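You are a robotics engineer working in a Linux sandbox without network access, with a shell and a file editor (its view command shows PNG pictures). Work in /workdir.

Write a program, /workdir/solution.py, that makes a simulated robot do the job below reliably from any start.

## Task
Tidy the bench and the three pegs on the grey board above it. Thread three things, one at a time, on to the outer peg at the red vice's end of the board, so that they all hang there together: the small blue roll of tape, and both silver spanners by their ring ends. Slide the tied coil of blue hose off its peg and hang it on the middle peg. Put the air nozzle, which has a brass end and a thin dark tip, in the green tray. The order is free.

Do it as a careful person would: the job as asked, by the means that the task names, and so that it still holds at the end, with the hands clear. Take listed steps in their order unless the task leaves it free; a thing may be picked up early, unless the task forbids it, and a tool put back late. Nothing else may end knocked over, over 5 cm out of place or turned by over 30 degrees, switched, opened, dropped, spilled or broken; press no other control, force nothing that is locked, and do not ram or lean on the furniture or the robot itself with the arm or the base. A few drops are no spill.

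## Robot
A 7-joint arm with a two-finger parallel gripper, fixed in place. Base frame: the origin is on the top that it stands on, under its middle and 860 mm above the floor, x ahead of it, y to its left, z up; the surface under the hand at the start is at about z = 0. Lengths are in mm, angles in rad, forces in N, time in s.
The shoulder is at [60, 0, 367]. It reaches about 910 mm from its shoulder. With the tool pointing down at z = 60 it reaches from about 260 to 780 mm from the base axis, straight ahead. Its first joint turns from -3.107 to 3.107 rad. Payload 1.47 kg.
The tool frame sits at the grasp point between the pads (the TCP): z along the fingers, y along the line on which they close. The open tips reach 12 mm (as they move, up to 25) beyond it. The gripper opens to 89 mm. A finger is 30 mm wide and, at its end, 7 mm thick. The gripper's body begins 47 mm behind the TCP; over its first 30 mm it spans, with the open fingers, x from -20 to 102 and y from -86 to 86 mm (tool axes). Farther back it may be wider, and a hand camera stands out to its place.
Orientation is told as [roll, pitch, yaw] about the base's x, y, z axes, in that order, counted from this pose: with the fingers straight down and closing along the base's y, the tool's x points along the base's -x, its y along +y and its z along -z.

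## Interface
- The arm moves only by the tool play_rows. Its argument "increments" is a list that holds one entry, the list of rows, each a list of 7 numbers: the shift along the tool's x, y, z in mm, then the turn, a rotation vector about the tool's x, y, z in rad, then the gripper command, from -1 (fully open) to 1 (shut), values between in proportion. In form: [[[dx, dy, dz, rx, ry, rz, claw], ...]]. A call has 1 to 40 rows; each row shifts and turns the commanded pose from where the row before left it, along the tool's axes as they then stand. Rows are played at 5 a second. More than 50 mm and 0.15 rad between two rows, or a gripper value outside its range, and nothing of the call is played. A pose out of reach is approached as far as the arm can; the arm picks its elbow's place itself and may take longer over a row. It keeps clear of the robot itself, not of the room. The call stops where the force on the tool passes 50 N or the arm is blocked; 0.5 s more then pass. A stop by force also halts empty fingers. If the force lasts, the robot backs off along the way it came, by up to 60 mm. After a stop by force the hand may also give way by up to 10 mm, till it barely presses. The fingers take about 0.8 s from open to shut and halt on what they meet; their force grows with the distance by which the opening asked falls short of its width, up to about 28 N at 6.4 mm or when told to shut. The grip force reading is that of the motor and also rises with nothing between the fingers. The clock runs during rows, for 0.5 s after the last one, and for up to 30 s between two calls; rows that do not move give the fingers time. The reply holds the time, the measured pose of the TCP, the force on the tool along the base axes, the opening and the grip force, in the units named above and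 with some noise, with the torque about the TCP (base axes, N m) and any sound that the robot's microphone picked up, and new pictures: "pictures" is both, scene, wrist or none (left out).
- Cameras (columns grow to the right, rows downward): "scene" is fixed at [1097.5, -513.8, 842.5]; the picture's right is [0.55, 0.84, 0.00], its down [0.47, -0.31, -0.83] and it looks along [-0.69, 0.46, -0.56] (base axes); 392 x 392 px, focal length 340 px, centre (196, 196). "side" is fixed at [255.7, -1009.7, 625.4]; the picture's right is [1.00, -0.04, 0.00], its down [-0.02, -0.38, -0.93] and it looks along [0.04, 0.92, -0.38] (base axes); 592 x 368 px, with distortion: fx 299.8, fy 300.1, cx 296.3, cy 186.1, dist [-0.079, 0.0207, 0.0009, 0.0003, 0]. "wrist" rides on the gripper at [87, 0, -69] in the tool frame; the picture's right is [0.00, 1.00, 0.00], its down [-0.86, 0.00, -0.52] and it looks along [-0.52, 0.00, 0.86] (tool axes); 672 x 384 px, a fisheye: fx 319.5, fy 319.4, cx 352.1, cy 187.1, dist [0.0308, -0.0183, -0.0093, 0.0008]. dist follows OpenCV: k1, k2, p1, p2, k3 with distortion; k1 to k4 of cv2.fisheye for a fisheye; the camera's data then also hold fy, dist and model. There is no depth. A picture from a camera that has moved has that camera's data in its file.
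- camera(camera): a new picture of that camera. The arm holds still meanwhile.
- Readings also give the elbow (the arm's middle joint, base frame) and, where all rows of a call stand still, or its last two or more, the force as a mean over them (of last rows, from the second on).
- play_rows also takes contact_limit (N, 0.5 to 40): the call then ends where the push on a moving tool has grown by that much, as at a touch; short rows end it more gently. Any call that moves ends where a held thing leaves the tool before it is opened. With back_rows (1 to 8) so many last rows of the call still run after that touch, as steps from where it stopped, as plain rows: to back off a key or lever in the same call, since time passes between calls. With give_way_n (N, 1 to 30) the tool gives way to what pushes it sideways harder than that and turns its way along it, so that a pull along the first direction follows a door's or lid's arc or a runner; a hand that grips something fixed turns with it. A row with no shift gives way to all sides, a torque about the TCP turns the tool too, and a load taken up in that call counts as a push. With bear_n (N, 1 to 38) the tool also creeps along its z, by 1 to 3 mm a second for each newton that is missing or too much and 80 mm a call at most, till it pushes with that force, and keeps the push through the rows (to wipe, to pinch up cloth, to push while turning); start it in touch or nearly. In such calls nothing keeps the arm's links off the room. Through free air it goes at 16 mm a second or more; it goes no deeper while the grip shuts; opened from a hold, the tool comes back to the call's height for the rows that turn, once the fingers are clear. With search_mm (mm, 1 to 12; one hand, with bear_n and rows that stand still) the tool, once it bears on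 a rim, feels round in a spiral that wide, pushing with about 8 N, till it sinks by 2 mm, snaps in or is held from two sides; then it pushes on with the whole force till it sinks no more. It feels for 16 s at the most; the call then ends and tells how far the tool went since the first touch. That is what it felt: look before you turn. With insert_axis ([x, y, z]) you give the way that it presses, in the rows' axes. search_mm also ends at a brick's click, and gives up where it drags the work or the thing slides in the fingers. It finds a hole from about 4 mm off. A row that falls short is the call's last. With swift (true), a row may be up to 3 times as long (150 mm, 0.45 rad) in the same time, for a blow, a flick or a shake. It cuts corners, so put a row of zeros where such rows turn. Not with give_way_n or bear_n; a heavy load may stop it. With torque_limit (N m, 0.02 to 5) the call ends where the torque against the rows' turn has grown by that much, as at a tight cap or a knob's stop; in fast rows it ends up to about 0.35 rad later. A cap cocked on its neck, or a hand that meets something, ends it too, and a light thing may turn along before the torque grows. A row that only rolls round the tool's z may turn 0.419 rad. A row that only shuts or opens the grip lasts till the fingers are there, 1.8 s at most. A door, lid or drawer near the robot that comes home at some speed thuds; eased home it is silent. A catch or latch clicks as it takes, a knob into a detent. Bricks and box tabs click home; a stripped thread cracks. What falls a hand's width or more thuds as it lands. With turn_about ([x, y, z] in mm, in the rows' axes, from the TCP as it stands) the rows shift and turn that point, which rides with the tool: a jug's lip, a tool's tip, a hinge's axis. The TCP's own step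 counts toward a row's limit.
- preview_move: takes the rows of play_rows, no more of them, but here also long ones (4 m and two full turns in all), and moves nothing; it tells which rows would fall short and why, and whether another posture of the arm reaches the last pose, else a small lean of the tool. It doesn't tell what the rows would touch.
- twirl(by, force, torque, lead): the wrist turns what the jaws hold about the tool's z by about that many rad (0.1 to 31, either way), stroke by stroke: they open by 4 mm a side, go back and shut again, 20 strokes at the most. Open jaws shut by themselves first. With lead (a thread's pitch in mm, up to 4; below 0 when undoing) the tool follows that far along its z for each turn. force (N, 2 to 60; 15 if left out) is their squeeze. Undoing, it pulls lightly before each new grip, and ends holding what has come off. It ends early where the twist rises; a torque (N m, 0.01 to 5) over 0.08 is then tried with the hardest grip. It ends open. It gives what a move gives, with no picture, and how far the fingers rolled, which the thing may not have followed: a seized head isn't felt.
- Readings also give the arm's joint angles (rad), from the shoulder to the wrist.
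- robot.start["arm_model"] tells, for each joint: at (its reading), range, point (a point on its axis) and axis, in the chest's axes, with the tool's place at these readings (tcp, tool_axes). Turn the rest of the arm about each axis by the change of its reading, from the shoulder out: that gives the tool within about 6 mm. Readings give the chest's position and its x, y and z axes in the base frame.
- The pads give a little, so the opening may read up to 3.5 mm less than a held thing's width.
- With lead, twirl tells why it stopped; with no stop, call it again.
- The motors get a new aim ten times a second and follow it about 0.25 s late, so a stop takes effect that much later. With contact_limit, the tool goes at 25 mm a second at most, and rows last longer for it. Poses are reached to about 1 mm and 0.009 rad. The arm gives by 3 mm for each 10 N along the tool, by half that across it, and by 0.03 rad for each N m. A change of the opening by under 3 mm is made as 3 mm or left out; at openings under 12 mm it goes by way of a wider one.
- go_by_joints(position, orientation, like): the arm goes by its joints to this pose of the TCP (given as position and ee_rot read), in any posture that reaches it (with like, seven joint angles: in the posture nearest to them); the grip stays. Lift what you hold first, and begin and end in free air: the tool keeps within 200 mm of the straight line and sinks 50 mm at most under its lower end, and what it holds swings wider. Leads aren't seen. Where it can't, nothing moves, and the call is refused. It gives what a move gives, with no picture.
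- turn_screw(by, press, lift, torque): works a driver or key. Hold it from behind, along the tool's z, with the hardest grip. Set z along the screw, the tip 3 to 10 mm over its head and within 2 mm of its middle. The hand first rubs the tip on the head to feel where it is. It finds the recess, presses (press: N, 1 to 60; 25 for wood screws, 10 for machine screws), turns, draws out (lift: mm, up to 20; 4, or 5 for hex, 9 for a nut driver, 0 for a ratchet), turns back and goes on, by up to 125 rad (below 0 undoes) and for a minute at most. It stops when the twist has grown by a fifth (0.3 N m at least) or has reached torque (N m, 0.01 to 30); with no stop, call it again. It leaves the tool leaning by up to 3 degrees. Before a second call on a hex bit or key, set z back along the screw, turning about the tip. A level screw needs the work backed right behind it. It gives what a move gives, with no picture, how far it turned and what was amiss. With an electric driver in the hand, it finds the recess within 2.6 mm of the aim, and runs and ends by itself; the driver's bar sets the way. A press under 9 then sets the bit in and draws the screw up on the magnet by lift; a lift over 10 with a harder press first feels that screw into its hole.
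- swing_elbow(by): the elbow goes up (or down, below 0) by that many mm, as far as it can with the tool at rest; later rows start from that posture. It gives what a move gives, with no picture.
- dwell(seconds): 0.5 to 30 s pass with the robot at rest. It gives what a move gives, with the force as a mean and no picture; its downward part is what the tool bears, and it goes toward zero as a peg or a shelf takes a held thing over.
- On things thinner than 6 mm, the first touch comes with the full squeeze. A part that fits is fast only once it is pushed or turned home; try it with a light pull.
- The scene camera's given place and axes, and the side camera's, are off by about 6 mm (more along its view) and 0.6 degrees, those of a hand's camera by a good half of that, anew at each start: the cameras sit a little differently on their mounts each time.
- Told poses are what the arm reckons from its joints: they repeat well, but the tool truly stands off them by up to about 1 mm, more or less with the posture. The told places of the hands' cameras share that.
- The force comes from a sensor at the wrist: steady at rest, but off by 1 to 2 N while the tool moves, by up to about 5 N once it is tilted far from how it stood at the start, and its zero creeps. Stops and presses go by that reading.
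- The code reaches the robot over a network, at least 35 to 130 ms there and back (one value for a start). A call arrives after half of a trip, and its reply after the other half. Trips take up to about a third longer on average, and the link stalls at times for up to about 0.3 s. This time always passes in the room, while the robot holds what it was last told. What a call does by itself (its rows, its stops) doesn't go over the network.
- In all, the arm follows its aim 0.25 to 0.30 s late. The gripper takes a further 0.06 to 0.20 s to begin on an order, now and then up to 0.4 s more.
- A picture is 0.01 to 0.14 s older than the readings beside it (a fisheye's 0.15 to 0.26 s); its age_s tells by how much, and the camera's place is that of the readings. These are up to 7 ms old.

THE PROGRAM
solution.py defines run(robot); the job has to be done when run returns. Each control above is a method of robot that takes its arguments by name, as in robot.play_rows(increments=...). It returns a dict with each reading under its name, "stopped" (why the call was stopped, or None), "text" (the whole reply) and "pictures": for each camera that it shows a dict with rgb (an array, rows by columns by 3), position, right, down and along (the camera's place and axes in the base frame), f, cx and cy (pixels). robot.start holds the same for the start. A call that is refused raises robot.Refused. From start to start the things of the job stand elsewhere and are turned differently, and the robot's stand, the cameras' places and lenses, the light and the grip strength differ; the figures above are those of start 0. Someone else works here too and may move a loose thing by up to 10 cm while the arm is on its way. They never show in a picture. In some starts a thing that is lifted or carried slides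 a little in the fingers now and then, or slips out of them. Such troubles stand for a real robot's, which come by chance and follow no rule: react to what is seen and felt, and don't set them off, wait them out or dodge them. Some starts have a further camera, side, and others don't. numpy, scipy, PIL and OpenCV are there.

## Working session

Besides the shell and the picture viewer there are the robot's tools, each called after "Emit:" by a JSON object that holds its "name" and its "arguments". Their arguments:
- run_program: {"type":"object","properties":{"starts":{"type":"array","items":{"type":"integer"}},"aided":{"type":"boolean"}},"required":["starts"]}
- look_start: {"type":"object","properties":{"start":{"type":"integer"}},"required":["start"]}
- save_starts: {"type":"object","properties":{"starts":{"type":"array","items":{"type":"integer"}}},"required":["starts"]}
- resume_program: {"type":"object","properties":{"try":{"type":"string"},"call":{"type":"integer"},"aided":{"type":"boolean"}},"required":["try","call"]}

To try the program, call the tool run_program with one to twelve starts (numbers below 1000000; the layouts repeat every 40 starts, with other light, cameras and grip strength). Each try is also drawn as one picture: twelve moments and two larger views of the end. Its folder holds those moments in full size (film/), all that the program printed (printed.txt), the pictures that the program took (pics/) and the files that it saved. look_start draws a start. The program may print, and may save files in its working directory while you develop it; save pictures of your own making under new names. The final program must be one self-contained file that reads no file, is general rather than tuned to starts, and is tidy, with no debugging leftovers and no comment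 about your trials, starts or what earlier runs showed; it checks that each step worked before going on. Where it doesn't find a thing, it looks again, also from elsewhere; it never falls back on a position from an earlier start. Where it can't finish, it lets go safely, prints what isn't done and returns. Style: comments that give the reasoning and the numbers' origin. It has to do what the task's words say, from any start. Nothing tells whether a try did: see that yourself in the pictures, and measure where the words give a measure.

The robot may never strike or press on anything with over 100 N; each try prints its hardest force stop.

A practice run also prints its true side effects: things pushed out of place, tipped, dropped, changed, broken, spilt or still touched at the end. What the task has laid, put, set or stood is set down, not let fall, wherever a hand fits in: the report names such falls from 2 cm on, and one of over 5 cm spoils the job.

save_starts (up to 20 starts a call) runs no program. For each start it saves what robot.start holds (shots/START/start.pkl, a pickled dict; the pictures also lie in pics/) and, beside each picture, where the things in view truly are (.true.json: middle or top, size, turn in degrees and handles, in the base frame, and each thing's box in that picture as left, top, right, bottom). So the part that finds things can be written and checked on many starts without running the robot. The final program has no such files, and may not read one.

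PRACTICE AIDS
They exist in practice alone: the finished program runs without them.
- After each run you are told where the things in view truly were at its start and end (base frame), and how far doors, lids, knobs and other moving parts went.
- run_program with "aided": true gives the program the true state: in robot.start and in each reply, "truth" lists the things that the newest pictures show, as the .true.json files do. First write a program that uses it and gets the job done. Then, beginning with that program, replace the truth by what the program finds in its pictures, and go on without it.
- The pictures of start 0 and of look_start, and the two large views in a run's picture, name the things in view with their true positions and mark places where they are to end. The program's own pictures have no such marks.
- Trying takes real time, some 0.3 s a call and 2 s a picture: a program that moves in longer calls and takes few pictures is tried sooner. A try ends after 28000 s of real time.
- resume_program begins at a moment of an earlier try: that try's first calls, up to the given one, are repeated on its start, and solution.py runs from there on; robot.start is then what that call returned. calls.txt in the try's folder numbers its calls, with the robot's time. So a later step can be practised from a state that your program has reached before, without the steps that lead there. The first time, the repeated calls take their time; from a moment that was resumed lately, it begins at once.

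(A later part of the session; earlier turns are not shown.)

```bash
cd /workdir; cat src/60_bench.py
```

```text
# ------------------------------------------------------------- finding the things on the bench

BENCH_HUE = (0.155, 0.08)  # the greenness and blueness of the bench's mat
RING_X = 74.4              # from a spanner's middle to the middle of its ring
RING_RADII = (7.3, 10.5)
TAPE_RADII = (16.0, 20.0, 31.0)  # its bore, its card core, its outside


def material(view, name):
    """How much each pixel looks like that material, from 0 to 1; the limits lie between the things' hues."""
    green, blue = view.green - BENCH_HUE[0], view.blue - BENCH_HUE[1]
    if name.startswith("not "):
        return 1 - material(view, name[4:])
    if name == "backdrop":  # the mat, which a sheen may pale, or the blue rag
        backdrop = np.maximum(ramp(green, -0.105, -0.06) * ramp(np.abs(blue), 0.25, 0.12), material(view, "blue"))
        return cv2.dilate(backdrop, np.ones((3, 3)))  # bright things bleed their hue a pixel into it
    if name == "deep blue":  # the tape's tread, unlike the rag; highlights pale it in stripes, which are bridged
        return cv2.dilate(ramp(blue, 0.6, 0.85), np.ones((11, 11)))
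    return {"bare": lambda: ramp(green, -0.09, -0.04) * ramp(green, 0.14, 0.08) * ramp(np.abs(blue), 0.25, 0.12),
            "tray": lambda: ramp(green, 0.04, 0.12) * ramp(np.abs(blue), 0.35, 0.2),
            "grey": lambda: ramp(green, -0.04, -0.11) * ramp(np.abs(blue + 0.1), 0.4, 0.25),
            "blue": lambda: ramp(blue, 0.2, 0.4),
            "brass": lambda: ramp(blue, -0.25, -0.5) * ramp(green, -0.45, -0.3),
            "red": lambda: ramp(green, -0.45, -0.6) * ramp(blue, -0.5, -0.8)}[name]()


def bar(x, y, start, end, half_width):
    """The distance from a bar along x, below zero inside it; the outlines below are such distances."""
    return np.maximum(np.maximum(start - x, x - end), np.abs(y) - half_width)


def annulus(x, y, inner, outer):
    return np.abs(np.hypot(x, y) - (inner + outer) / 2) - (outer - inner) / 2


def spanner_outline(x, y):
    head = np.maximum(np.hypot(x + 73.5, y) - 14.5, -bar(x, y, -100, -70, 6.5))
    return np.minimum.reduce([annulus(x - RING_X, y, *RING_RADII), head, bar(x, y, -66, 66, 6.3 - x / 55)])


def tape_outline(x, y):
    return np.hypot(x, y) - TAPE_RADII[2]


def rim_outline(x, y):
    return bar(x, y, -TAPE_RADII[2], TAPE_RADII[2], 9.5)


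def nozzle_outline(x, y):
    return np.minimum.reduce([bar(x, y, 38, 50, 8), bar(x, y, -27, 40, 6), bar(x, y, -51, 0, 2)])


def tray_outline(x, y):
    return bar(x, y, -55, 55, 50)


def round_about(outline, near, far, side=0):
    """A band along an outline; with a side, only on its left (1) or right (-1)."""
    return lambda x, y: np.maximum.reduce([near - outline(x, y), outline(x, y) - far, -side * y - 9 * (side == 0)])


class Shape:
    """A kind of thing as it lies: x runs along it, toward a spanner's ring or the nozzle's brass end.

    Each part is (material, outline, heights); it looks the same again after a turn by period.
    """

    def __init__(self, name, outline, radius, thickness, period, parts):
        self.name, self.outline, self.radius, self.thickness = name, outline, radius, thickness
        self.period, self.parts = period, parts
        self.forms = [self]  # the shapes that a thing of this kind may show on the bench
        size = np.clip(thickness / 2, 7, 15)
        x, y = np.mgrid[-radius:radius + 1:size, -2 * size:2.1 * size:size].reshape(2, -1)
        self.spheres = np.array([(u, v, thickness / 2, size) for u, v in zip(x, y) if outline(u, v) < 0])

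    def points(self, frame):
        """The centres of the spheres that cover it where it lies in that frame."""
        return placed(frame, self.spheres[:, :3])


SPANNER = Shape("spanner", spanner_outline, 98, 9, 2 * np.pi, [
    ("grey", lambda x, y: spanner_outline(x, y) + 20 * (np.abs(x) > 58), [6]),
    ("grey", lambda x, y: spanner_outline(x, y) + 20 * (np.abs(x) < 45), [6]),
    ("backdrop", round_about(spanner_outline, 1.5, 8, 1), [6]),
    ("backdrop", round_about(spanner_outline, 1.5, 8, -1), [6])])
TAPE = Shape("tape", tape_outline, 48, 19, 0, [
    ("blue", lambda x, y: annulus(x, y, *TAPE_RADII[1:]), [19]),
    ("not blue", lambda x, y: annulus(x, y, 10, TAPE_RADII[1]), [19]),
    ("not blue", round_about(tape_outline, 3, 12), [0, 19])])
TAPE_ON_RIM = Shape("tape", rim_outline, 52, 62, np.pi, [  # as it may come to stand after a fall
    ("blue", lambda x, y: bar(x, y, -9, 9, 7), [4, 58]), ("blue", lambda x, y: bar(np.abs(x), y, 22, 30, 8), [31]),
    ("deep blue", rim_outline, [31]), ("not blue", round_about(rim_outline, 3, 12), [0, 31, 62])])
TAPE.forms.append(TAPE_ON_RIM)
NOZZLE = Shape("nozzle", nozzle_outline, 62, 16, 2 * np.pi, [
    ("brass", lambda x, y: bar(x, y, 13, 50, 6), [9]), ("grey", lambda x, y: bar(x, y, -27, 11, 3), [8]),
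    ("backdrop", round_about(nozzle_outline, 2, 9), [8])])
TRAY = Shape("tray", tray_outline, 86, 30, np.pi, [
    ("tray", round_about(tray_outline, -12, 0), [2, 30]), ("not tray", round_about(tray_outline, 0, 10), [2, 30])])


def lying(position, yaw):
    """The frame of a thing that lies on the bench."""
    return np.array([position[0], position[1], 0.0]), turn(UP * yaw)


def placed(frame, points):
    return frame[0] + np.asarray(points) @ frame[1].T


def in_sight(view, points):
    """1 where the points are in the picture and hidden neither by the hand nor by the robot's plate."""
    seen = view.sample(view.shows(), points)
    for z in PLATE[:, 2]:
        share = (z - points[..., 2:]) / (view.position[2] - points[..., 2:] + 1e-6)
        xy = (points + (view.position - points) * share)[..., :2]
        seen[(xy > PLATE[0, :2]).all(-1) & (xy < PLATE[1, :2]).all(-1) & (np.abs(share[..., 0] - 0.5) < 0.5)] = 0
    return seen


def shape_scores(view, shape, frame, reach, pitch, angles, telling):
    """How well the shape fits, by angle, y and x about that frame: the product of its parts' fits.

    telling(view, points) is 1 for the points at which the picture counts, 0 for the others.
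    """
    half = int(shape.radius / pitch)
    steps = np.arange(-half - int(reach / pitch), half + int(reach / pitch) + 1) * pitch
    grid = frame[0] + steps[:, None, None] * frame[1][:, 1] + steps[:, None] * frame[1][:, 0]
    x, y = np.meshgrid(*[np.arange(-half, half + 1) * pitch] * 2)
    scores = 1
    for name, outline, heights in shape.parts:
        planes = np.array([grid + z * frame[1][:, 2] for z in heights])
        seen, image = telling(view, planes).min(0), view.sample(material(view, name), planes)
        # A tall thing stands only where it shows both at its foot and at its top.
        image = seen * (image.max(0) if name.startswith("not ") else image.min(0))
        fits = []
        for cos, sin in zip(np.cos(angles), np.sin(angles)):
            mask = ramp(outline(x * cos + y * sin, y * cos - x * sin), pitch / 2, -pitch / 2)
            match, shown = (cv2.matchTemplate(i, mask / mask.sum(), cv2.TM_CCORR) for i in (image, seen))
            fits.append((match + 0.1 * (1 - shown)) / (shown + 0.2 * (1 - shown)))  # a hidden part counts half
        scores = scores * np.array(fits)
    return scores


def refine(view, shape, frame, reach=10, telling=in_sight):
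    """The shape's score and frame, found within that reach and 8 degrees of the given one."""
    angles = np.arange(-8, 9, 2) * DEG if shape.period else np.zeros(1)
    scores = shape_scores(view, shape, frame, reach, 1.0, angles, telling)
    _, (k, _) = peak(scores.max((1, 2))[None])
    score, place = peak(scores[int(round(k))])
    angle = np.interp(k, np.arange(len(angles)), angles)
    return score, (frame[0] + frame[1][:, :2] @ (place - reach), frame[1] @ turn(UP * angle))


class Thing:
    """Something on the bench: its shape, how well that fitted the picture, and its frame."""

    def __init__(self, shape, score, frame):
        self.shape, self.score, self.frame = shape, score, frame
        self.place, self.points = frame[0], shape.points(frame)

    def distance(self, place):
        return np.linalg.norm((self.place - place)[:2])

    def overlaps(self, other):
        """Whether the two would have to be one and the same."""
        x, y, _ = (other.place - self.place) @ self.frame[1]
        return np.hypot(x, y) < 28 or self.shape.outline(x, y) < 10


def find_shape(view, shape, near, reach, telling):
    """The things of that shape, if only a poor likeness, within that reach of a place on the bench."""
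    origin = lying(near, 0)
    angles = np.arange(0, shape.period + 1e-3, 6 * DEG)
    scores = shape_scores(view, shape, origin, reach, 3.0, angles, telling)
    best, found = scores.max(0), []
    places = np.argwhere((best > 0.25) & (best == ndimage.maximum_filter(best, 21)))
    for row, column in sorted(places, key=lambda place: -best[tuple(place)])[:4]:
        position = origin[0][:2] + 3.0 * (np.array([column, row]) - len(best) // 2)
        angle = angles[scores[:, row, column].argmax()]
        fits = [refine(view, shape, lying(position, angle + half), telling=telling)
                for half in (0, np.pi)[:1 + (shape is SPANNER)]]
        # A bright ring swells in the picture and may pass for the open end, unless that is in sight as well.
        fit = max(fits, key=lambda f: f[0] + 0.09 * telling(view, placed(f[1], [[RING_X, 0, 6]]))[0])
        found.append(Thing(shape, *fit))
    return [thing for thing in found if thing.score > 0.3]


def displacement(shape, was, now):
    """The least move, in the base frame, that brings a lying thing from one frame to the other."""
    angle = bearing(now[1][:, 0]) - bearing(was[1][:, 0])
    angle = (angle + shape.period / 2) % shape.period - shape.period / 2 if shape.period else 0.0
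    return now[0] - turn(UP * angle) @ was[0], turn(UP * angle)


def fit_ring(view, held):
    """The frame of a held spanner in the tool's, from the edges of its ring; and a score of up to 1.

    Between the pads it can slide along itself and pivot; the small shift aside takes up the camera's error.
    """
    image = cv2.GaussianBlur(np.log(view.rgb + 12), (0, 0), 0.8)
    angles = np.arange(0, 360, 7.5) * DEG
    radial = np.array([heading(a) for a in angles])
    camera = compose(invert(compose(view.pose, held)), (view.position, view.axes))[0] - [RING_X, 0, 0]
    facing, free, top = radial @ camera > 9, np.cos(angles) > -0.75, UP * SPANNER.thickness
    # The rim of the hole, its far rim where the wall inside shows, and the outline but for the shank.
    normals = np.vstack([radial, radial[radial @ camera < -9], radial[free]])
    edges = np.vstack([RING_RADII[0] * radial + top, RING_RADII[0] * radial[radial @ camera < -9],
                       (RING_RADII[1] * radial + top * ~facing[:, None])[free]]) + [RING_X, 0, 0]
    pinch, best = np.array([0, 0, tip_reach(12) - 3]), np.zeros(3)
    for spans, steps in (((16, 4, 12), (0.8, 0.8, 4)), ((2.4, 0.8, 4), (0.2, 0.2, 1))):
        slides, asides, pivots = (b + np.arange(-span, span + 0.01, step) for b, span, step in zip(best, spans, steps))
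        shifts = np.array([[slide, aside, 0] for slide in slides for aside in asides])
        results = []
        for pivot in pivots:
            spin = turn([0, pivot * DEG, 0])
            frame = compose((pinch - spin @ pinch, spin), held)
            origin, axes = compose(view.pose, frame)
            outer, inner = (view.sample(image, origin + (shifts[:, None] + edges + side * normals) @ axes.T)
                            for side in (0.45, -0.45))
            scores = np.tanh(np.linalg.norm(outer - inner, axis=-1) / 0.3).mean(1) - 0.003 * abs(pivot)
            k = np.argmax(scores)
            results.append((scores[k], [*shifts[k, :2], pivot], compose(frame, (shifts[k], np.eye(3)))))
        score, best, frame = max(results, key=lambda result: result[0])
    return score, frame


def spanners_hanging(view, bend, into):
    """How many spanners hang on a peg, in a view from some 40 degrees aside.

    They mirror the room, so only their sharp upright edges tell: those of one span up to 14 mm, of two 19 or more.
    """
    middle = bend + into * ROD_LENGTH / 2
    steps, drops = np.arange(-42.0, 42, 0.5), np.arange(58.0, 112, 1.5)  # below where the tape ends
    points = middle + steps[:, None] * unit(np.cross(middle - view.position, UP)) - drops[:, None, None] * UP
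    image = ndimage.uniform_filter1d(view.sample(cv2.GaussianBlur(np.log(view.rgb + 12), (0, 0), 0.7), points), 5, 0)
    shown = view.sample(view.shows(), points)[:, 3:]
    sharp = (np.linalg.norm(image[:, 3:] - image[:, :-3], axis=-1) * shown).sum(0) > 0.14 * np.maximum(shown.sum(0), 12)
    return 0 if not sharp.any() else 1 if np.ptp(steps[3:][sharp]) < 16.5 else 2


def tape_hanging(view, bend, into):
    """1 if the tape's blue face shows on a peg, else 0; spanners before it hide up to half of it."""
    middle = bend - UP * (TAPE_RADII[0] - ROD_RADIUS)
    face = circle(middle, np.mean(TAPE_RADII[1:]), np.cross(into, UP), UP)
    points = face + np.arange(-10.0, ROD_LENGTH, 3)[:, None, None] * into
    return int(view.sample(material(view, "blue"), points).mean(1).max() > 0.35)


def largest_patch(mask):
    patches = ndimage.label(mask)[0]
    return patches == 1 + np.argmax(np.bincount(patches.ravel(), minlength=2)[1:])


class Bench:
    """What may stand on the bench: the space through which no view has yet shown bare mat."""

    CELL, LAYER, REACH = 8.0, 15.0, 960.0

    def __init__(self):
        steps, heights = np.arange(-self.REACH, self.REACH, self.CELL), np.arange(3.0, TRANSIT_Z + 60, self.LAYER)
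        self.points = np.stack(np.meshgrid(steps, steps, heights, indexing="ij"), -1)
        self.ground = self.points[:, :, 0]
        self.solid = self.points[..., 2] < TRANSIT_Z - 10
        self.bare = np.zeros(self.ground.shape[:2], bool)  # as the newest view of each place showed it
        self.green = np.zeros(self.ground.shape[:2], bool)  # the tray, which may cover a corner of the top
        self.inland = np.zeros(self.ground.shape[:2])      # how far each place lies within the bench's edge
        self.risks = np.zeros(self.ground.shape[:2])       # the chance of losing a thing that falls there
        self.vice = (5000.0, None)  # the largest red patch so far: its area in square mm, and its middle

    def add(self, view):
        red = largest_patch(view.sample(material(view, "red"), self.points[:, :, 3]) > 0.5)
        if red.sum() * self.CELL ** 2 > self.vice[0]:
            self.vice = (red.sum() * self.CELL ** 2, self.ground[red].mean(0))
        bare = material(view, "bare") * view.shows()
        if bare.max() > 0.8:  # the gauge's column has the mat's hue, but is darker
            bare = cv2.erode(bare * (view.light > np.median(view.light[bare > 0.8]) - 0.4), np.ones((3, 3)))
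        points = self.points[self.solid]
        pixels = np.round(view.project(points)).astype(int)
        inside = ((pixels >= 0) & (pixels < bare.shape[::-1])).all(1) & (points[:, 2] < view.position[2])
        self.solid[self.solid] = ~inside | (bare[tuple((pixels * inside[:, None]).T[::-1])] < 0.8)
        seen = in_sight(view, self.ground) > 0.9
        self.bare[seen] = view.sample(material(view, "bare"), self.ground)[seen] > 0.6
        foot, rim = (view.sample(material(view, "tray"), self.ground + z * UP) for z in (0, TRAY.thickness))
        self.green |= seen & (np.minimum(foot, rim) > 0.5)
        self.find_edge()

    def find_edge(self):
        """The bench's top is the hull of the largest bare patch, as the floor has green specks too."""
        cells = np.argwhere(largest_patch(ndimage.binary_opening(~self.solid[:, :, 0] | self.green, np.ones((5, 5)))))
        top = np.zeros(self.inland.shape, np.uint8)
        if len(cells):
            cv2.fillConvexPoly(top, cv2.convexHull(cells[:, ::-1].astype(np.int32)), 1)
        self.inland = ndimage.distance_transform_edt(top, self.CELL)
        # A thing that falls from the hand comes to rest some 80 mm off: on the floor it is lost, on clutter it may be.
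        self.risks = ndimage.gaussian_filter(np.where(top, 0.4 * self.solid[:, :, 0], 1.0), 80 / self.CELL)

    def cells(self, points):
        indices = np.round((points - self.ground[0, 0])[..., :2] / self.CELL).astype(int)
        return tuple(np.moveaxis(np.clip(indices, 0, len(self.ground) - 1), -1, 0))

    def from_edge(self, points):
        return self.inland[self.cells(points)]

    def risk(self, points):
        return self.risks[self.cells(points)]

    def was_bare(self, thing):
        """Whether bare mat has shown where a thing lies now, so that it must have come there since."""
        under = self.solid[:, :, 0][self.cells(thing.points)][self.from_edge(thing.points) > 0]
        return under.sum() < 0.55 * len(under)

    def under(self, thing):
        """The cells that a thing covers; if it has always lain there, also the fringe that it hid from all views."""
        x, y, _ = np.moveaxis((self.ground - thing.place) @ thing.frame[1], -1, 0)
        return thing.shape.outline(x, y) < (4 if self.was_bare(thing) else 14)

    def vacate(self, thing):
        self.solid[self.under(thing)] = False

    def find(self, view, kind, near=None, reach=520):
        """What looks like a thing of that kind, best first.

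        Beyond the edge the picture tells nothing: a thing may jut out there, and the floor has the hue of steel.
        """
        def telling(view, points):
            return in_sight(view, points) * (self.from_edge(points) > 0)

        near = view.position if near is None else near
        found = [thing for shape in kind.forms for thing in find_shape(view, shape, near, reach, telling)
                 if self.from_edge(thing.place) and (shape is kind or self.was_bare(thing))]  # else it never fell
        found.sort(key=lambda thing: -thing.score)
        return [thing for k, thing in enumerate(found) if not any(better.overlaps(thing) for better in found[:k])]

    def open_top(self):
        """The cells of the top but for its rim and what the robot's plate covers."""
        xy = self.ground[..., :2]
        return (self.inland > 25) & ~((xy > PLATE[0, :2] - 25) & (xy < PLATE[1, :2] + 25)).all(-1)

    def clutter(self, known):
        """A function that gives the distances of points from all that may stand there, but for the known things."""
        solid = self.solid & (self.open_top() & self.solid[:, :, 0])[..., None]
        for thing in known:
            solid[self.under(thing)] = False
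        # Space that was only ever seen against the floor floats; real things rise from the top.
        solid = ndimage.binary_propagation(solid & (self.points[..., 2] < self.LAYER), np.ones((3, 3, 3)), solid)
        solid = np.flip(np.logical_or.accumulate(np.flip(solid, 2), 2), 2)
        size = np.array([self.CELL, self.CELL, self.LAYER])
        solid[0, 0, 0] = True  # the distances need something to be counted from
        distance = ndimage.distance_transform_edt(~solid, size) - ndimage.distance_transform_edt(solid, size)
        return lambda points: ndimage.map_coordinates(
            distance, np.moveaxis((points - self.points[0, 0, 0]) / size, -1, 0), order=1, mode="nearest")

    def free_places(self, radius):
        """Points of the bench with that much bare mat all round, or the roomiest that there are."""
        room = ndimage.distance_transform_edt(self.bare & self.open_top(), self.CELL)[::4, ::4]
        return self.ground[::4, ::4][room >= min(radius, 0.8 * room.max())]
```

```bash
cd /workdir; cat src/70_grips.py
```

```text
# ------------------------------------------------------- ways to grip, to put down and to hang

TOOL_DOWN = np.diag([1.0, -1.0, -1.0])  # the tool's axes in the frame of a thing that it grips from above
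WIDTHS = {SPANNER: (8, 17), NOZZLE: (8, 16), TAPE: (54, 66)}  # the opening reads so on a good grip
DETOUR = 3.0  # the cost of having to shift a thing before it can be gripped for good


class Way:
    """A straight-line path of the tool, what it costs, and the shape of the hand on it."""

    def __init__(self, cost, path, hand, **notes):
        self.cost, self.path, self.hand = cost, path, hand
        self.poses = path[:1] + through(path, 30, 1.0)
        self.postures, self.crowded = [], 0
        vars(self).update(notes)

    def spheres(self):
        return np.array([placed(pose, self.hand[:, :3]) for pose in self.poses]), self.hand[:, 3]

    def passes(self, pose):
        """Whether the tool comes within 25 mm and 20 degrees of that pose."""
        return any(np.linalg.norm(position - pose[0]) < 25 and np.linalg.norm(turn_between(axes, pose[1])) < 20 * DEG
                   for position, axes in self.poses)


def crowding(clutter, centres, radii):
    """What it costs to bring spheres that near to the clutter: nothing from 15 mm on, steeply more about touching."""
    gap = clutter(centres, radii).min(initial=15) if clutter else 15
    return float(np.interp(gap, [-100, -5, 5, 15], [25, 8, 1.5, 0]))


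def carried(shape, held):
    """The spheres of a thing whose frame in the tool's is held."""
    return np.column_stack([shape.points(held), shape.spheres[:, 3]])


def held_as(shape, along, lean, flipped):
    """The frame, in the tool's, of a thing gripped that far along it by fingertips 1 mm above the bench.

    A lean above zero points the fingers toward the camera's side, and one corner of them comes lowest.
    """
    axes = turn(UP * np.pi * flipped) @ TOOL_DOWN @ turn([0, lean, 0])
    tip = tip_reach(np.mean(WIDTHS[shape]))
    pinch = axes @ [-np.clip(lean / (30 * DEG), -1, 1) * 12, 0, tip]
    lowest = min((axes @ [x, 0, tip])[2] for x in (-15, 15))
    return invert((np.array([along - pinch[0], 0, 1 - lowest]), axes))


def grips(shape):
    """Ways to hold a thing, as (cost, its frame in the tool's, whether it can be hung or laid so)."""
    # A spanner is hung with its ring on the camera's side, far enough from the fingers to be seen
    # whole. The nozzle's brass end is the better one to see.
    alongs = {SPANNER: (20, 35, 5, -15, -36), NOZZLE: (0, 22, -17), TAPE: (0,)}[shape]
    for (k, along), lean, flipped in itertools.product(enumerate(alongs), (0, 15, -15, 30, -30, 45, 57), (0, 1)):
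        if not (flipped and shape is TAPE):
            fit = shape is not SPANNER or (not flipped and along > 0 and lean >= -15)
            yield 0.4 * k + abs(lean) / 20 + 0.7 * flipped, held_as(shape, along, lean * DEG, flipped), fit


def approaches(pose, back, hand, board, tight):
    """Paths down to a pose on the bench, with their costs; back is the way that the fingers leave it."""
    # At the top the camera has to see what lies below, so the fingers lean a little toward its side.
    axes = pose[1] @ turn([0, max(0, 8 * DEG - np.arcsin(pose[1][2, 0])), 0])
    height = TRANSIT_Z + 25 - (hand[:, :3] @ axes[2] - hand[:, 3]).min()

    def above(low):
        return np.array([*low[0][:2], height]), axes

    near = moved(pose, 70 * back)
    yield 0.0, [above(near), near, pose]
    if board and board.gaps(above(near)[0], False) < 160:  # the hand comes in under the pegs
        yield 0.3, [moved(above(near), -100 * board.into), near, pose]
    if np.linalg.norm(pose[0][:2]) < 330:  # a thing that reaches under the plate is first drawn out
        out = 70 * unit((pose[0] - np.clip(pose[0], PLATE[0], PLATE[1])) * [1, 1, 0] + 1e-3 * pose[0] * [1, 1, 0])
        low = moved(pose, 26 * back)  # so that the fingertips pass over it on the way in
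        for cost, wide in ((0.6, 1), (0.9, 2.2)):  # the wider way keeps the hand from the shoulder
            yield cost, [above(moved(near, wide * out)), moved(near, out), moved(low, out), low, pose]
    if tight:  # among tall things it may come in from any side
        for angle, far in itertools.product(range(0, 360, 45), (60, 130)):
            yield 0.4 + far / 200, [above(moved(near, far * heading(angle * DEG))), near, pose]


def ways_to_grip(shape, frame, board, tight):
    """The ways to grip a lying thing.

    The nozzle turns to pads that meet it askew; the flat spanner only to upright ones, as others ride over it.
    """
    skews = np.arange(0, 360, 20) if shape is TAPE else np.array([0, 20, -20])
    for (cost, held, fit), skew in itertools.product(grips(shape), skews * DEG):
        askew, grip = 0 if shape is TAPE else abs(skew), invert(held)
        if shape is SPANNER and askew and grip[1][2, 2] > -0.999:
            continue
        opening = min(WIDTHS[shape][1] / np.cos(askew) + 30 * np.tan(askew) + (7 if tight else 16), OPEN - 4)
        pinch = np.array([(grip[0] + grip[1][:, 2] * tip_reach(10))[0] * (askew > 0), 0, 0])  # it turns about this
        pose = compose(frame, compose((pinch - turn(UP * skew) @ pinch, turn(UP * skew)), grip))
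        hand = np.vstack([hand_spheres(opening), carried(shape, held)])
        for extra, path in approaches(pose, -pose[1][:, 2], hand, board, tight):
            yield Way(cost + extra + askew / (10 * DEG) + DETOUR * (not fit), path, hand,
                      held=held, fit=fit, opening=opening)


def ways_to_rake(shape, frame, board, tight):
    """The ways to set the open fingers down behind a long thing and to draw it, broadside on, along the bench.

    Leaning like a hoe, they reach under the robot's plate and under the board, where no grip has room.
    Of a thing that lies close along something, the shut fingers swing out an end that juts.
    """
    alongs = (0, 0.3, -0.3, 0.7, -0.7) if tight else (0, 0.3, -0.3)
    for side, skew, along, lean in itertools.product((90, -90), (0, 25, -25), alongs, (0, 30, 45, 55, -30)):
        opening = 50 if abs(along) < 0.5 else 8
        hand = hand_spheres(opening)
        out = frame[1] @ heading((side + skew) * DEG)
        axes = tool_axes(-UP, out if lean < 0 else -out) @ turn([0, lean * DEG, 0])
        corner = axes @ [15 if lean < 0 else -15, 0, tip_reach(opening)]  # the lowest one, which goes first
        behind = 14 + shape.thickness * np.tan(abs(lean) * DEG) + (opening / 2 + 11) * np.tan(abs(skew) * DEG)
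        pose = (placed(frame, [along * shape.radius, 0, 0]) - behind * out - corner, axes)
        for extra, path in approaches(pose, -axes[:, 2], hand, board, tight):
            yield Way(DETOUR + 1.5 + extra + abs(skew) / 25 + 3 * abs(along) + abs(lean) / 40,
                      path + [moved(pose, (behind + 70) * out)], hand, held=None, fit=False, opening=opening)


def ways_to_shove(shape, frame, board):
    """The ways to push a long thing along itself with the back of a finger, till an end juts past its neighbour."""
    hand = hand_spheres(8)
    tips = np.array([[x, y, tip_reach(8)] for x in (-15, 15) for y in (-11, 11)])  # the fingertips' corners
    leans = ((0, 0), (20, 0), (-20, 0), (0, 20), (0, -20))
    for end, aside, side, lean in itertools.product((1, -1), (0, 8, -8, 13, -13), (1, -1), leans):
        axes = tool_axes(-UP, side * frame[1][:, 1]) @ turn(np.radians([*lean, 0]))
        behind = placed(frame, [end * (shape.radius + 12), aside, 0]) - axes @ tips.mean(0) * [1, 1, 0]
        pose = (behind - UP * (tips @ axes[2]).min(), axes)
        for extra, path in approaches(pose, -axes[:, 2], hand, board, False):
            yield Way(DETOUR + 3.5 + extra + abs(aside) / 10 + np.abs(lean).sum() / 40,
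                      path + [moved(pose, -end * 80 * frame[1][:, 0])], hand, held=None, fit=False, opening=8)


def ways_to_topple(frame, board, tight):
    """The ways to push over the tape where it stands on its rim: by its top, with the back of a finger."""
    hand = hand_spheres(8)
    for side, end, lean in itertools.product((1, -1), (1, -1), (0, 20, -20, 40)):
        axes = tool_axes(-UP, end * frame[1][:, 0]) @ turn([0, lean * DEG, 0])
        out = side * frame[1][:, 1]
        # The tips pass 16 mm below its top. It falls by itself once that has gone 18 mm.
        pose = (frame[0] + 46 * UP - 36 * out - axes[:, 2] * tip_reach(8), axes)
        for extra, path in approaches(pose, -axes[:, 2], hand, board, tight):
            yield Way(extra + abs(lean) / 20, path + [moved(pose, 48 * out)], hand, held=None, fit=False, opening=8)


def ways_to_put(shape, held, frames, board, tight=False):
    """The ways to bring a held thing straight down to one of these (cost, frame)."""
    opening = WIDTHS[shape][1] + 8
    hand = np.vstack([hand_spheres(opening), carried(shape, held)])
    for cost, frame in frames:
        for extra, path in approaches(compose(frame, invert(held)), UP, hand, board, tight):
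            yield Way(cost + extra, path, hand, frame=frame, held=held, opening=opening)


def places_in_tray(tray):
    """The nozzle is as long as the tray is wide, so it goes along a diagonal; being round, it may be rolled."""
    for diagonal, aside, roll, pitch in itertools.product((42, 138, 222, 318), (0, 6, -6),
                                                          (0, 15, -15, 30, -30, 42, -42), (0, 9, -9)):
        axes = tray[1] @ turn(UP * (diagonal + aside) * DEG) @ turn([0, pitch * DEG, 0]) @ turn([roll * DEG, 0, 0])
        middle = tray[0] + UP * (11 + 50 * np.sin(abs(pitch) * DEG))  # the floor is 3 thick, the nozzle's radius 8
        yield abs(aside) / 10 + abs(roll) / 15 + abs(pitch) / 5, (middle - 8 * axes[:, 2], axes)


def gaps_to(thing, centres):
    """Distances to a thing on the bench; of the tray, only its walls count, which are 3 thick."""
    shape, (x, y, z) = thing.shape, np.moveaxis((centres - thing.place) @ thing.frame[1], -1, 0)
    aside = np.abs(shape.outline(x, y) + 1.5) - 1.5 if shape is TRAY else shape.outline(x, y)
    return np.hypot(np.maximum(aside, 0), np.maximum(z - shape.thickness, 0))


def hole_in(shape, held):
    """The frame of a held thing's hole: x points up when it hangs, z back out of the board."""
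    return compose(held, (np.array([RING_X if shape is SPANNER else 0, 0, shape.thickness / 2]), np.eye(3)))


def threading(hole, bend, into, depth, roll, back, lean):
    """The tool's poses that lead a hole on to a peg, from that far back to that depth behind the bend.

    A thing that slips out is thrown the way that its top leans, and behind the board the bench ends. So it
    comes up leaning back, and tips forward, square to the peg's tip, only as the tip goes into the hole.
    """
    tip, level = tip_direction(into), tool_axes(-into, UP) @ turn(UP * roll)
    end = bend + TIP_LENGTH * tip
    # From the first station the camera sees the hole against the plain board above the peg.
    stations = [(bend - back * into + 75 * UP, -lean), (end - 17 * into, -lean), (end - 5.5 * into, 0),
                (end - 5 * tip, 24), (bend + 0.5 * UP, 18), (bend + 8 * into, 5), (bend + depth * into, 0)]
    frames = [(point, turn(np.cross(UP, into) * pitch * DEG) @ level) for point, pitch in stations]
    return [compose(frame, invert(hole)) for frame in frames[:2] + through(frames[1:], 100, 9 * DEG)]
```

```bash
cd /workdir; sed -n 1,360p src/80_job.py
```

```text
# ------------------------------------------------------------------------------------ the job

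KINDS = (SPANNER, TAPE, NOZZLE, TRAY)
SURE = {SPANNER: 0.55, TAPE: 0.68, TAPE_ON_RIM: 0.87, NOZZLE: 0.63, TRAY: 0.55}  # 0.1 above the best look-alikes
SURE_OF_RING = 0.62
TO_HANG = {SPANNER: 2, TAPE: 1}


class Worker:
    """Knows the room, plans the arm's ways through it and backs out of those that fail."""

    def __init__(self, robot):
        self.arm = Arm(robot)
        self.eye = Eye(self.arm)
        self.board = None
        self.coil = None       # its centre and the level direction into the board
        self.way = None        # the way that the tool is on, if it has left free air
        self.blocked = []      # the tool's poses where ways were given up

    def room(self, low=False, near=False):
        """The gaps of spheres to the room: low lets them down to the bench, near between the pegs."""
        def gaps(centres, radii):
            if self.board:
                ahead = self.board.gaps(centres, near)
            elif self.coil:
                ahead = (self.coil[0] - centres) @ self.coil[1] - 90
            else:  # nothing is known yet, so the arm stays about as close as it started
                ahead = 470 - np.linalg.norm(centres[..., :2], axis=-1)
            floor = np.where(radii > 15, 0, -99) if low else TRANSIT_Z  # fingers and loads may touch the bench
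            bumps = [np.linalg.norm(centres - bump, axis=-1) - 20 for bump in self.arm.bumps]
            return np.minimum.reduce([ahead, centres[..., 2] - floor, *bumps]) - radii
        return gaps

    def visit(self, pose, near=False):
        """Goes to a pose in free air; False if it cannot be reached."""
        room, self.way = self.room(near=near), None
        return self.arm.travel(self.arm.postures([pose], room), room)

    def choose(self, ways, room, clutter=None, surcharge=lambda way: 0, enough=5):
        """The best few of the ways that the arm can go, best first; nearness to clutter only costs.

        The surcharge takes long to work out, so only the most promising ways are asked for it.
        """
        queue, bare = [], len(hand_spheres(OPEN))
        for way in ways:
            centres, radii = way.spheres()
            if min(room(centres, radii).min(), clear_of_stand(centres, radii).min()) > 0:
                # Fingers, hand and load count by themselves, or a close neighbour of the thing would hide all else.
                part = np.where(np.arange(len(radii)) < bare, radii > 8, 2)
                fingers, way.crowded, load = (crowding(clutter, centres[:, part == k], radii[part == k])
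                                              for k in range(3))
                cost = way.cost + way.crowded + 0.6 * fingers + 0.3 * load + 6 * sum(map(way.passes, self.blocked))
                heapq.heappush(queue, (cost, len(queue), way))
        good = []
        while queue and len(good) < enough:
            cost, number, way = heapq.heappop(queue)
            extra = surcharge(way)
            if extra:
                heapq.heappush(queue, (cost + extra, number, way))
                continue
            way.postures = self.arm.postures(way.path, room, way.hand, seeds=40)
            if way.postures:
                centres, radii = self.arm.model.spheres(way.postures[0][2], way.hand)
                links = slice(Kinematics.FOREARM.start, Kinematics.HAND)
                crowded = crowding(clutter, centres[:, links], radii[links])
                way.crowded = max(way.crowded, crowded)
                good.append((cost + way.postures[0][0] + crowded, way))
        return [way for _, way in sorted(good, key=lambda g: g[0])]

    def begin(self, ways, room):
        """Goes to the start of the first of these ways that can be come to, and gives that way."""
        self.way = None
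        for way in ways:
            if self.arm.travel(self.arm.postures(way.path, room, way.hand, seeds=200) or way.postures, self.room()):
                self.way = way
                return way
        raise Failed("the arm has no way there")

    def let_go(self, opening):
        self.arm.set_opening(opening)
        self.arm.load = NO_LOAD


class BoardWorker(Worker):
    """Finds the board and its pegs, and moves the coil."""

    def find_coil(self):
        self.coil = find_coil(self.eye.look())
        self.arm.set_opening(8)  # open fingers would stand in the way near the pegs
        axis = self.arm.model.shoulder * [1, 1, 0]
        first = bearing(self.arm.pose[0] - axis)
        for (height, pitch), aside in itertools.product(((680, 20), (560, 0)), (0, 65, -65, 130, -130, 180)):
            azimuth = first + aside * DEG
            place = axis + 270 * heading(azimuth) + height * UP
            if not self.coil and self.visit(camera_pose(place, azimuth, pitch * DEG)):
                self.coil = find_coil(self.eye.look())
        if not self.coil:
            raise Failed("the coil is not to be seen")

    def find_board(self):
        """The coil shows where the board is; the free pegs stand in a row with it."""
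        self.find_coil()
        views = []
        for aside, back, up in ((0, 260, 200), (240, 230, 160), (-240, 230, 160), (120, 240, 100), (-120, 240, 100)):
            centre, into = self.coil
            place = centre + aside * np.cross(into, UP) - back * into + up * UP
            if not self.visit(camera_pose(place, bearing(into), 12 * DEG)):
                continue
            views.append(self.eye.look())
            self.coil = refit_coil(views, centre, into, 25)[:2]
            pegs = pegs_beside([views[0], views[-1]], *self.coil)[:2] if len(views) > 1 else []
            if len(pegs) == 2 and np.linalg.norm(pegs[1] + self.coil[0] - 2 * pegs[0]) < 100:  # evenly spaced
                (middle, outer), into, _, _ = fit_pegs(views, pegs, self.coil[1], self.eye.mount)
                self.board = Board([2 * middle - outer, middle, outer], into)
                return self.measure_peg(2, views)
        raise Failed("the two free pegs are not to be seen")

    def measure_peg(self, index, views=()):
        """Looks at an outer peg from close by and from several sides, which also gives the camera's mount."""
        board, close = self.board, []
        self.arm.set_opening(8)
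        # Rolled about its line of sight, the camera shows by how much it sits off its told place.
        for aside, up, roll in ((-40, 20, 0), (-35, 45, 0), (-25, 30, -90), (0, 40, 0), (25, 30, 90), (35, 45, 0),
                                (40, 20, 0), (0, 30, 60), (0, 30, -60), (-20, 25, 0), (20, 25, 0)):
            azimuth = bearing(board.into) + aside * DEG
            sight = heading(azimuth) * np.cos(up * DEG) - UP * np.sin(up * DEG)
            axes = turn(sight * roll * DEG) @ camera_pose(0, azimuth - aside * DEG / 2 * (not roll), (up - 20) * DEG)[1]
            if len(close) < 7 and self.visit((board.bends[index] - 140 * sight - axes @ CAMERA, axes), near=True):
                close.append(self.eye.look())
        bends, into, mount, misses = fit_pegs([*views, *close], board.bends[[1, index]], board.into, None)
        if sum(miss < 1.5 for miss in misses[1]) < 3:
            raise Failed("the peg could not be measured")
        board.bends[[1, index]], self.eye.mount = bends, mount
        self.board = Board(board.bends, into)

    def look_at_coil(self):
        """Measures the coil from two sides; gives the peg that it hangs on, or None."""
        (centre, _), views, into = self.coil, [], self.board.into
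        for aside, back in ((0, 190), (25, 190), (-25, 190), (45, 170), (-45, 170)):
            azimuth = bearing(into) + aside * DEG
            if len(views) < 2 and self.visit(camera_pose(centre - back * heading(azimuth) + 110 * UP, azimuth, 0)):
                views.append(self.eye.look())
        for bend in sorted(self.board.bends, key=lambda bend: np.linalg.norm(bend - centre)):
            guess = bend + into * ROD_LENGTH / 2 - UP * COIL_SAG
            *coil, quality = refit_coil(views, *refit_coil(views, guess, into, 30)[:2])
            if quality > 0.7 and np.linalg.norm(coil[0] - guess) < ROD_LENGTH / 2 + 8:
                self.coil = tuple(coil)
                return int(np.argmin(np.linalg.norm(self.board.bends - bend, axis=1)))
        return None

    def ways_for_coil(self, hung):
        """Ways that grip the coil, lift it off its peg, and bring it round and down to that centre."""
        (centre, normal), into = self.coil, self.board.into
        # It hangs by the inside of its top turn; 28 mm higher, a peg's tip passes well inside it.
        lift = 28 * UP
        out, before = (c + lift - into * ((c - self.board.bends[1]) @ into + 55) for c in (centre, hung))
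        stations = (centre - 110 * into, centre, centre + lift, out, before, hung + lift, hung, hung - 110 * into)
        # The bundle is gripped at a side, where the coil's weight cannot tip it, and just off the ties.
        for at, pitch, yaw in itertools.product((25, -25, 155, 205), (0, 20, -20, 40), (0, 20, -20)):
            radial = np.cross(normal, UP) * np.cos(at * DEG) + UP * np.sin(at * DEG)
            axes = tool_axes(normal, UP - radial * radial[2]) @ turn([yaw * DEG, 0, 0]) @ turn([0, -pitch * DEG, 0])
            path = [(station + COIL_RADIUS * radial - 10 * axes[:, 2], axes) for station in stations]
            yield Way(abs(pitch) / 20 + abs(yaw) / 10, path, hand_spheres(44), opening=44, before=before)

    def back_off(self):
        """Makes the way out a straight one from the board, which leaves what hangs there alone."""
        depth = (self.arm.pose[0] - self.board.bends[1]) @ self.board.into
        self.way.path = [moved(self.arm.pose, -max(depth + 85, 20) * self.board.into), self.arm.pose]

    def move_coil(self):
        arm, room = self.arm, self.room(near=True)
        peg = self.look_at_coil()
        if peg == 1:
            return
        if peg is None:
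            raise Failed("the coil is on no peg")
        hung = self.board.bends[1] + self.board.into * ROD_LENGTH / 2 - UP * COIL_SAG
        arm.set_opening(44)
        way = self.begin(self.choose(self.ways_for_coil(hung), room), room)
        try:
            arm.go(way.path[1:2], step=8, contact_limit=4)
            if not 3 < arm.set_opening(0) < 16:
                raise Failed("the fingers missed the coil")
            arm.go(way.path[2:5], step=6, contact_limit=5)
            self.hang_coil(way)
        except Failed:
            if arm.claw > 0.99 and arm.opening > 3:  # still held, so it goes back to where it hung
                arm.retrace(way.path[1:7], step=6, contact_limit=8)
            raise
        finally:
            self.let_go(way.opening)
            self.back_off()
        arm.retrace(way.path, step=12)
        self.coil = (hung, self.board.into)
        if self.look_at_coil() != 1:
            raise Failed("the coil is not seen on the middle peg")

    def hang_coil(self, way):
        """From before the middle peg, brings the held coil over its tip and lowers it till it rests."""
        arm, slid = self.arm, np.zeros(3)
        for _ in range(3):
            now, _, quality = refit_coil([self.eye.look()], way.before + slid, self.coil[1], 25)
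            slid = now - way.before if quality > 0.4 else slid
            path = [moved(pose, -slid) for pose in (way.path[4], way.path[5], moved(way.path[6], 8 * UP))]
            if not arm.follow(path, step=5, contact_limit=4):
                if arm.touch(-22 * UP, 1.2, 2) and arm.opening > 3:
                    return
            if arm.opening < 3:
                raise Failed("the coil has slipped out of the fingers")
            arm.retrace(way.path[4:5] + path, step=6)
        raise Failed("the coil did not come to rest on the middle peg")


class BenchWorker(BoardWorker):
    """Finds the things on the bench, takes them up and puts them down."""

    def __init__(self, robot):
        super().__init__(robot)
        self.bench = Bench()
        self.arm.risk = self.bench.risk
        self.seen = {kind: [] for kind in KINDS}      # the things on the bench, the next to take first
        self.glimpses = {kind: [] for kind in KINDS}  # poor likenesses where the mat was bare before
        self.searches = dict.fromkeys(KINDS, 0)       # how often the whole bench was searched in vain
        self.lost_at = {}                            # where each kind of thing was last known to be
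        self.studied = []                            # the places that have been looked at from all round
        self.missed = []                             # the places of things that a grip did not get
        self.shape = self.held = None                # what the hand holds, and its frame in the tool's
        self.nozzle_laid = False                     # whether the hand has set it down in the tray

    def forget(self, kind, thing):
        self.seen[kind] = [other for other in self.seen[kind] if not thing.overlaps(other)]

    def scan(self):
        """Looks, notes all that shows on the bench, and forgets what has left bare mat in its place."""
        if not self.shape and self.arm.claw > -1:
            self.arm.set_opening(OPEN)  # which takes the fingers out of the middle of the picture
        view = self.eye.look()
        self.bench.add(view)
        bare = material(view, "bare") * view.shows()
        for kind in KINDS:
            self.seen[kind] = [thing for thing in self.seen[kind] if view.sample(bare, thing.points).mean() < 0.85]
            for thing in self.bench.find(view, kind):
                rivals = [rival.score for rival in self.seen[kind] if thing.overlaps(rival)]
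                if thing.score > max([SURE[thing.shape], *rivals]):
                    self.forget(kind, thing)
                    self.seen[kind] = sorted(self.seen[kind] + [thing], key=lambda thing: -thing.score)
                elif kind in self.lost_at and thing.distance(self.lost_at[kind]) < 350 and self.bench.was_bare(thing):
                    self.glimpses[kind].append(thing)

    def survey(self, enough, aside=0.0):
        """Looks over the bench, round the robot from the board on, till enough() says so."""
        axis = self.arm.model.shoulder * [1, 1, 0]
        first = bearing(self.board.into if self.board else self.arm.pose[0] - axis)
        sense = np.sign(np.cross(self.board.into, self.board.across)[2]) if self.board else 1
        for k, turned in enumerate((45, 90, 135, 0, -45, 180, -90, -135)):
            if k >= 3 and enough():
                break
            azimuth = first + sense * (turned * DEG + aside)
            # The camera looks 31 degrees back toward the robot; the fingers lean out to make up for it.
            for radius, pitch in ((400, 80), (620, 60))[::-1 if k % 2 else 1]:
                places = (axis + (radius - nearer) * heading(azimuth) + 490 * UP for nearer in (0, 80, 160))
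                if any(self.visit(camera_pose(place, azimuth, pitch * DEG)) for place in places):
                    self.scan()

    def look_round(self, point, enough):
        """Looks down at a place of the bench, from up to three sides, till enough() says so."""
        outward, looks = bearing(point - self.arm.model.shoulder), 0
        for back, aside in ((0, 0), (150, 0), (100, 170), (100, -170), (250, 100), (250, -100), (330, 0), (-150, 0)):
            place = point * [1, 1, 0] + turn(UP * outward) @ [-back, aside, 420]
            pitch = 70 * DEG - np.arctan2(back, 420)
            if any(self.visit(camera_pose(place, outward + yaw * DEG, pitch)) for yaw in (0, 50, -50)):
                self.scan()
                looks += 1
                if enough() or looks == 3:
                    break

    def locate(self, kind):
        """The next thing of that kind to take; if none is known, it is looked for.

        One that has fallen may lie partly on something, where it is a poor likeness of itself. That will
        do if nothing better turns up on the whole bench and two views show it in the same place.
        """
        self.glimpses[kind] = []
        if not self.seen[kind] and kind in self.lost_at:
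            self.look_round(self.lost_at[kind], lambda: self.seen[kind])
        while not self.seen[kind]:
            pairs = itertools.combinations(sorted(self.glimpses[kind], key=lambda thing: -thing.score), 2)
            twice = [a for a, b in pairs if a.distance(b.place) < 6]
            if twice and self.searches[kind]:
                self.seen[kind] = twice[:1]
            elif self.searches[kind] < 2:
                self.survey(lambda: self.seen[kind], 22 * DEG * self.searches[kind])
                self.searches[kind] += not self.seen[kind]
            else:
                raise Missing(f"no {kind.name} is to be seen on the bench")
        return self.seen[kind][0]

    def spot(self, view, kind):
        """Finds the next thing to take again, which may have been moved by 10 cm; notes and gives it, or None."""
        self.bench.add(view)
        was = self.seen[kind].pop(0)
        self.lost_at[kind] = was.place
        found = [thing for thing in self.bench.find(view, kind, was.place, 130)
                 if thing.score > SURE[thing.shape] or thing.distance(was.place) < 10]  # in its old place, a part will do
        if not found:
            return None
        thing = min(found, key=lambda thing: thing.distance(was.place))
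        self.forget(kind, thing)
        self.seen[kind].insert(0, thing)
        return thing

    def clutter(self, without=None):
        """The gaps of spheres to what stands on the bench, but for that thing."""
        known = [thing for things in self.seen.values() for thing in things]
        unknown = self.bench.clutter(known)
        return lambda centres, radii: np.minimum.reduce(
            [unknown(centres)] + [gaps_to(thing, centres) for thing in known if thing is not without]) - radii

    def aim(self, way, kind, allowed, hidden):
        """Looks, and corrects a way to where its thing lies now; False if that is far off.

        If more than that share of the thing is hidden, the picture cannot tell and the way stays.
        """
        view, was = self.eye.look(), self.seen[kind][0]
        if 1 - in_sight(view, was.points).mean() > hidden:
            return True
        now = self.spot(view, kind)
        if now is None or now.shape is not was.shape:
            return False
        change = displacement(was.shape, was.frame, now.frame)
        if now.distance(was.place) > allowed or abs(bearing(change[1][:, 0])) > 8 * DEG:
            return False
        way.path[1:] = [compose(change, pose) for pose in way.path[1:]]
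        return True

    def come_to(self, kind, plan):
        """Goes down to just above a thing, on one of the ways that plan(thing, tight) gives with their room.

        Someone may move the thing meanwhile, so it is looked at from the top of the way and again from close by.
        """
        for _ in range(7):
            thing = self.locate(kind)
            tight = any(thing.distance(place) < 100 for place in self.studied)
            ways, room = plan(thing, tight)
            if not tight and (not ways or ways[0].crowded > 1.5 or any(map(ways[0].passes, self.blocked))):
                self.studied.append(thing.place)  # more views cut the clutter down to its true size
                self.look_round(thing.place, lambda: False)
                continue
            way = self.begin(ways, room)
            if self.aim(way, kind, 6, hidden=0.4):
                if not self.shape:
                    self.arm.set_opening(way.opening)
                self.arm.go(way.path[1:2], step=10, contact_limit=5)
                if self.aim(way, kind, 9, hidden=0.6):
                    return way
                self.arm.go(way.path[:1], step=15)
                if not self.seen[kind]:
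                    self.blocked.append(way.path[-1])
        raise Failed(f"the {kind.name} was never where it had been seen")
```

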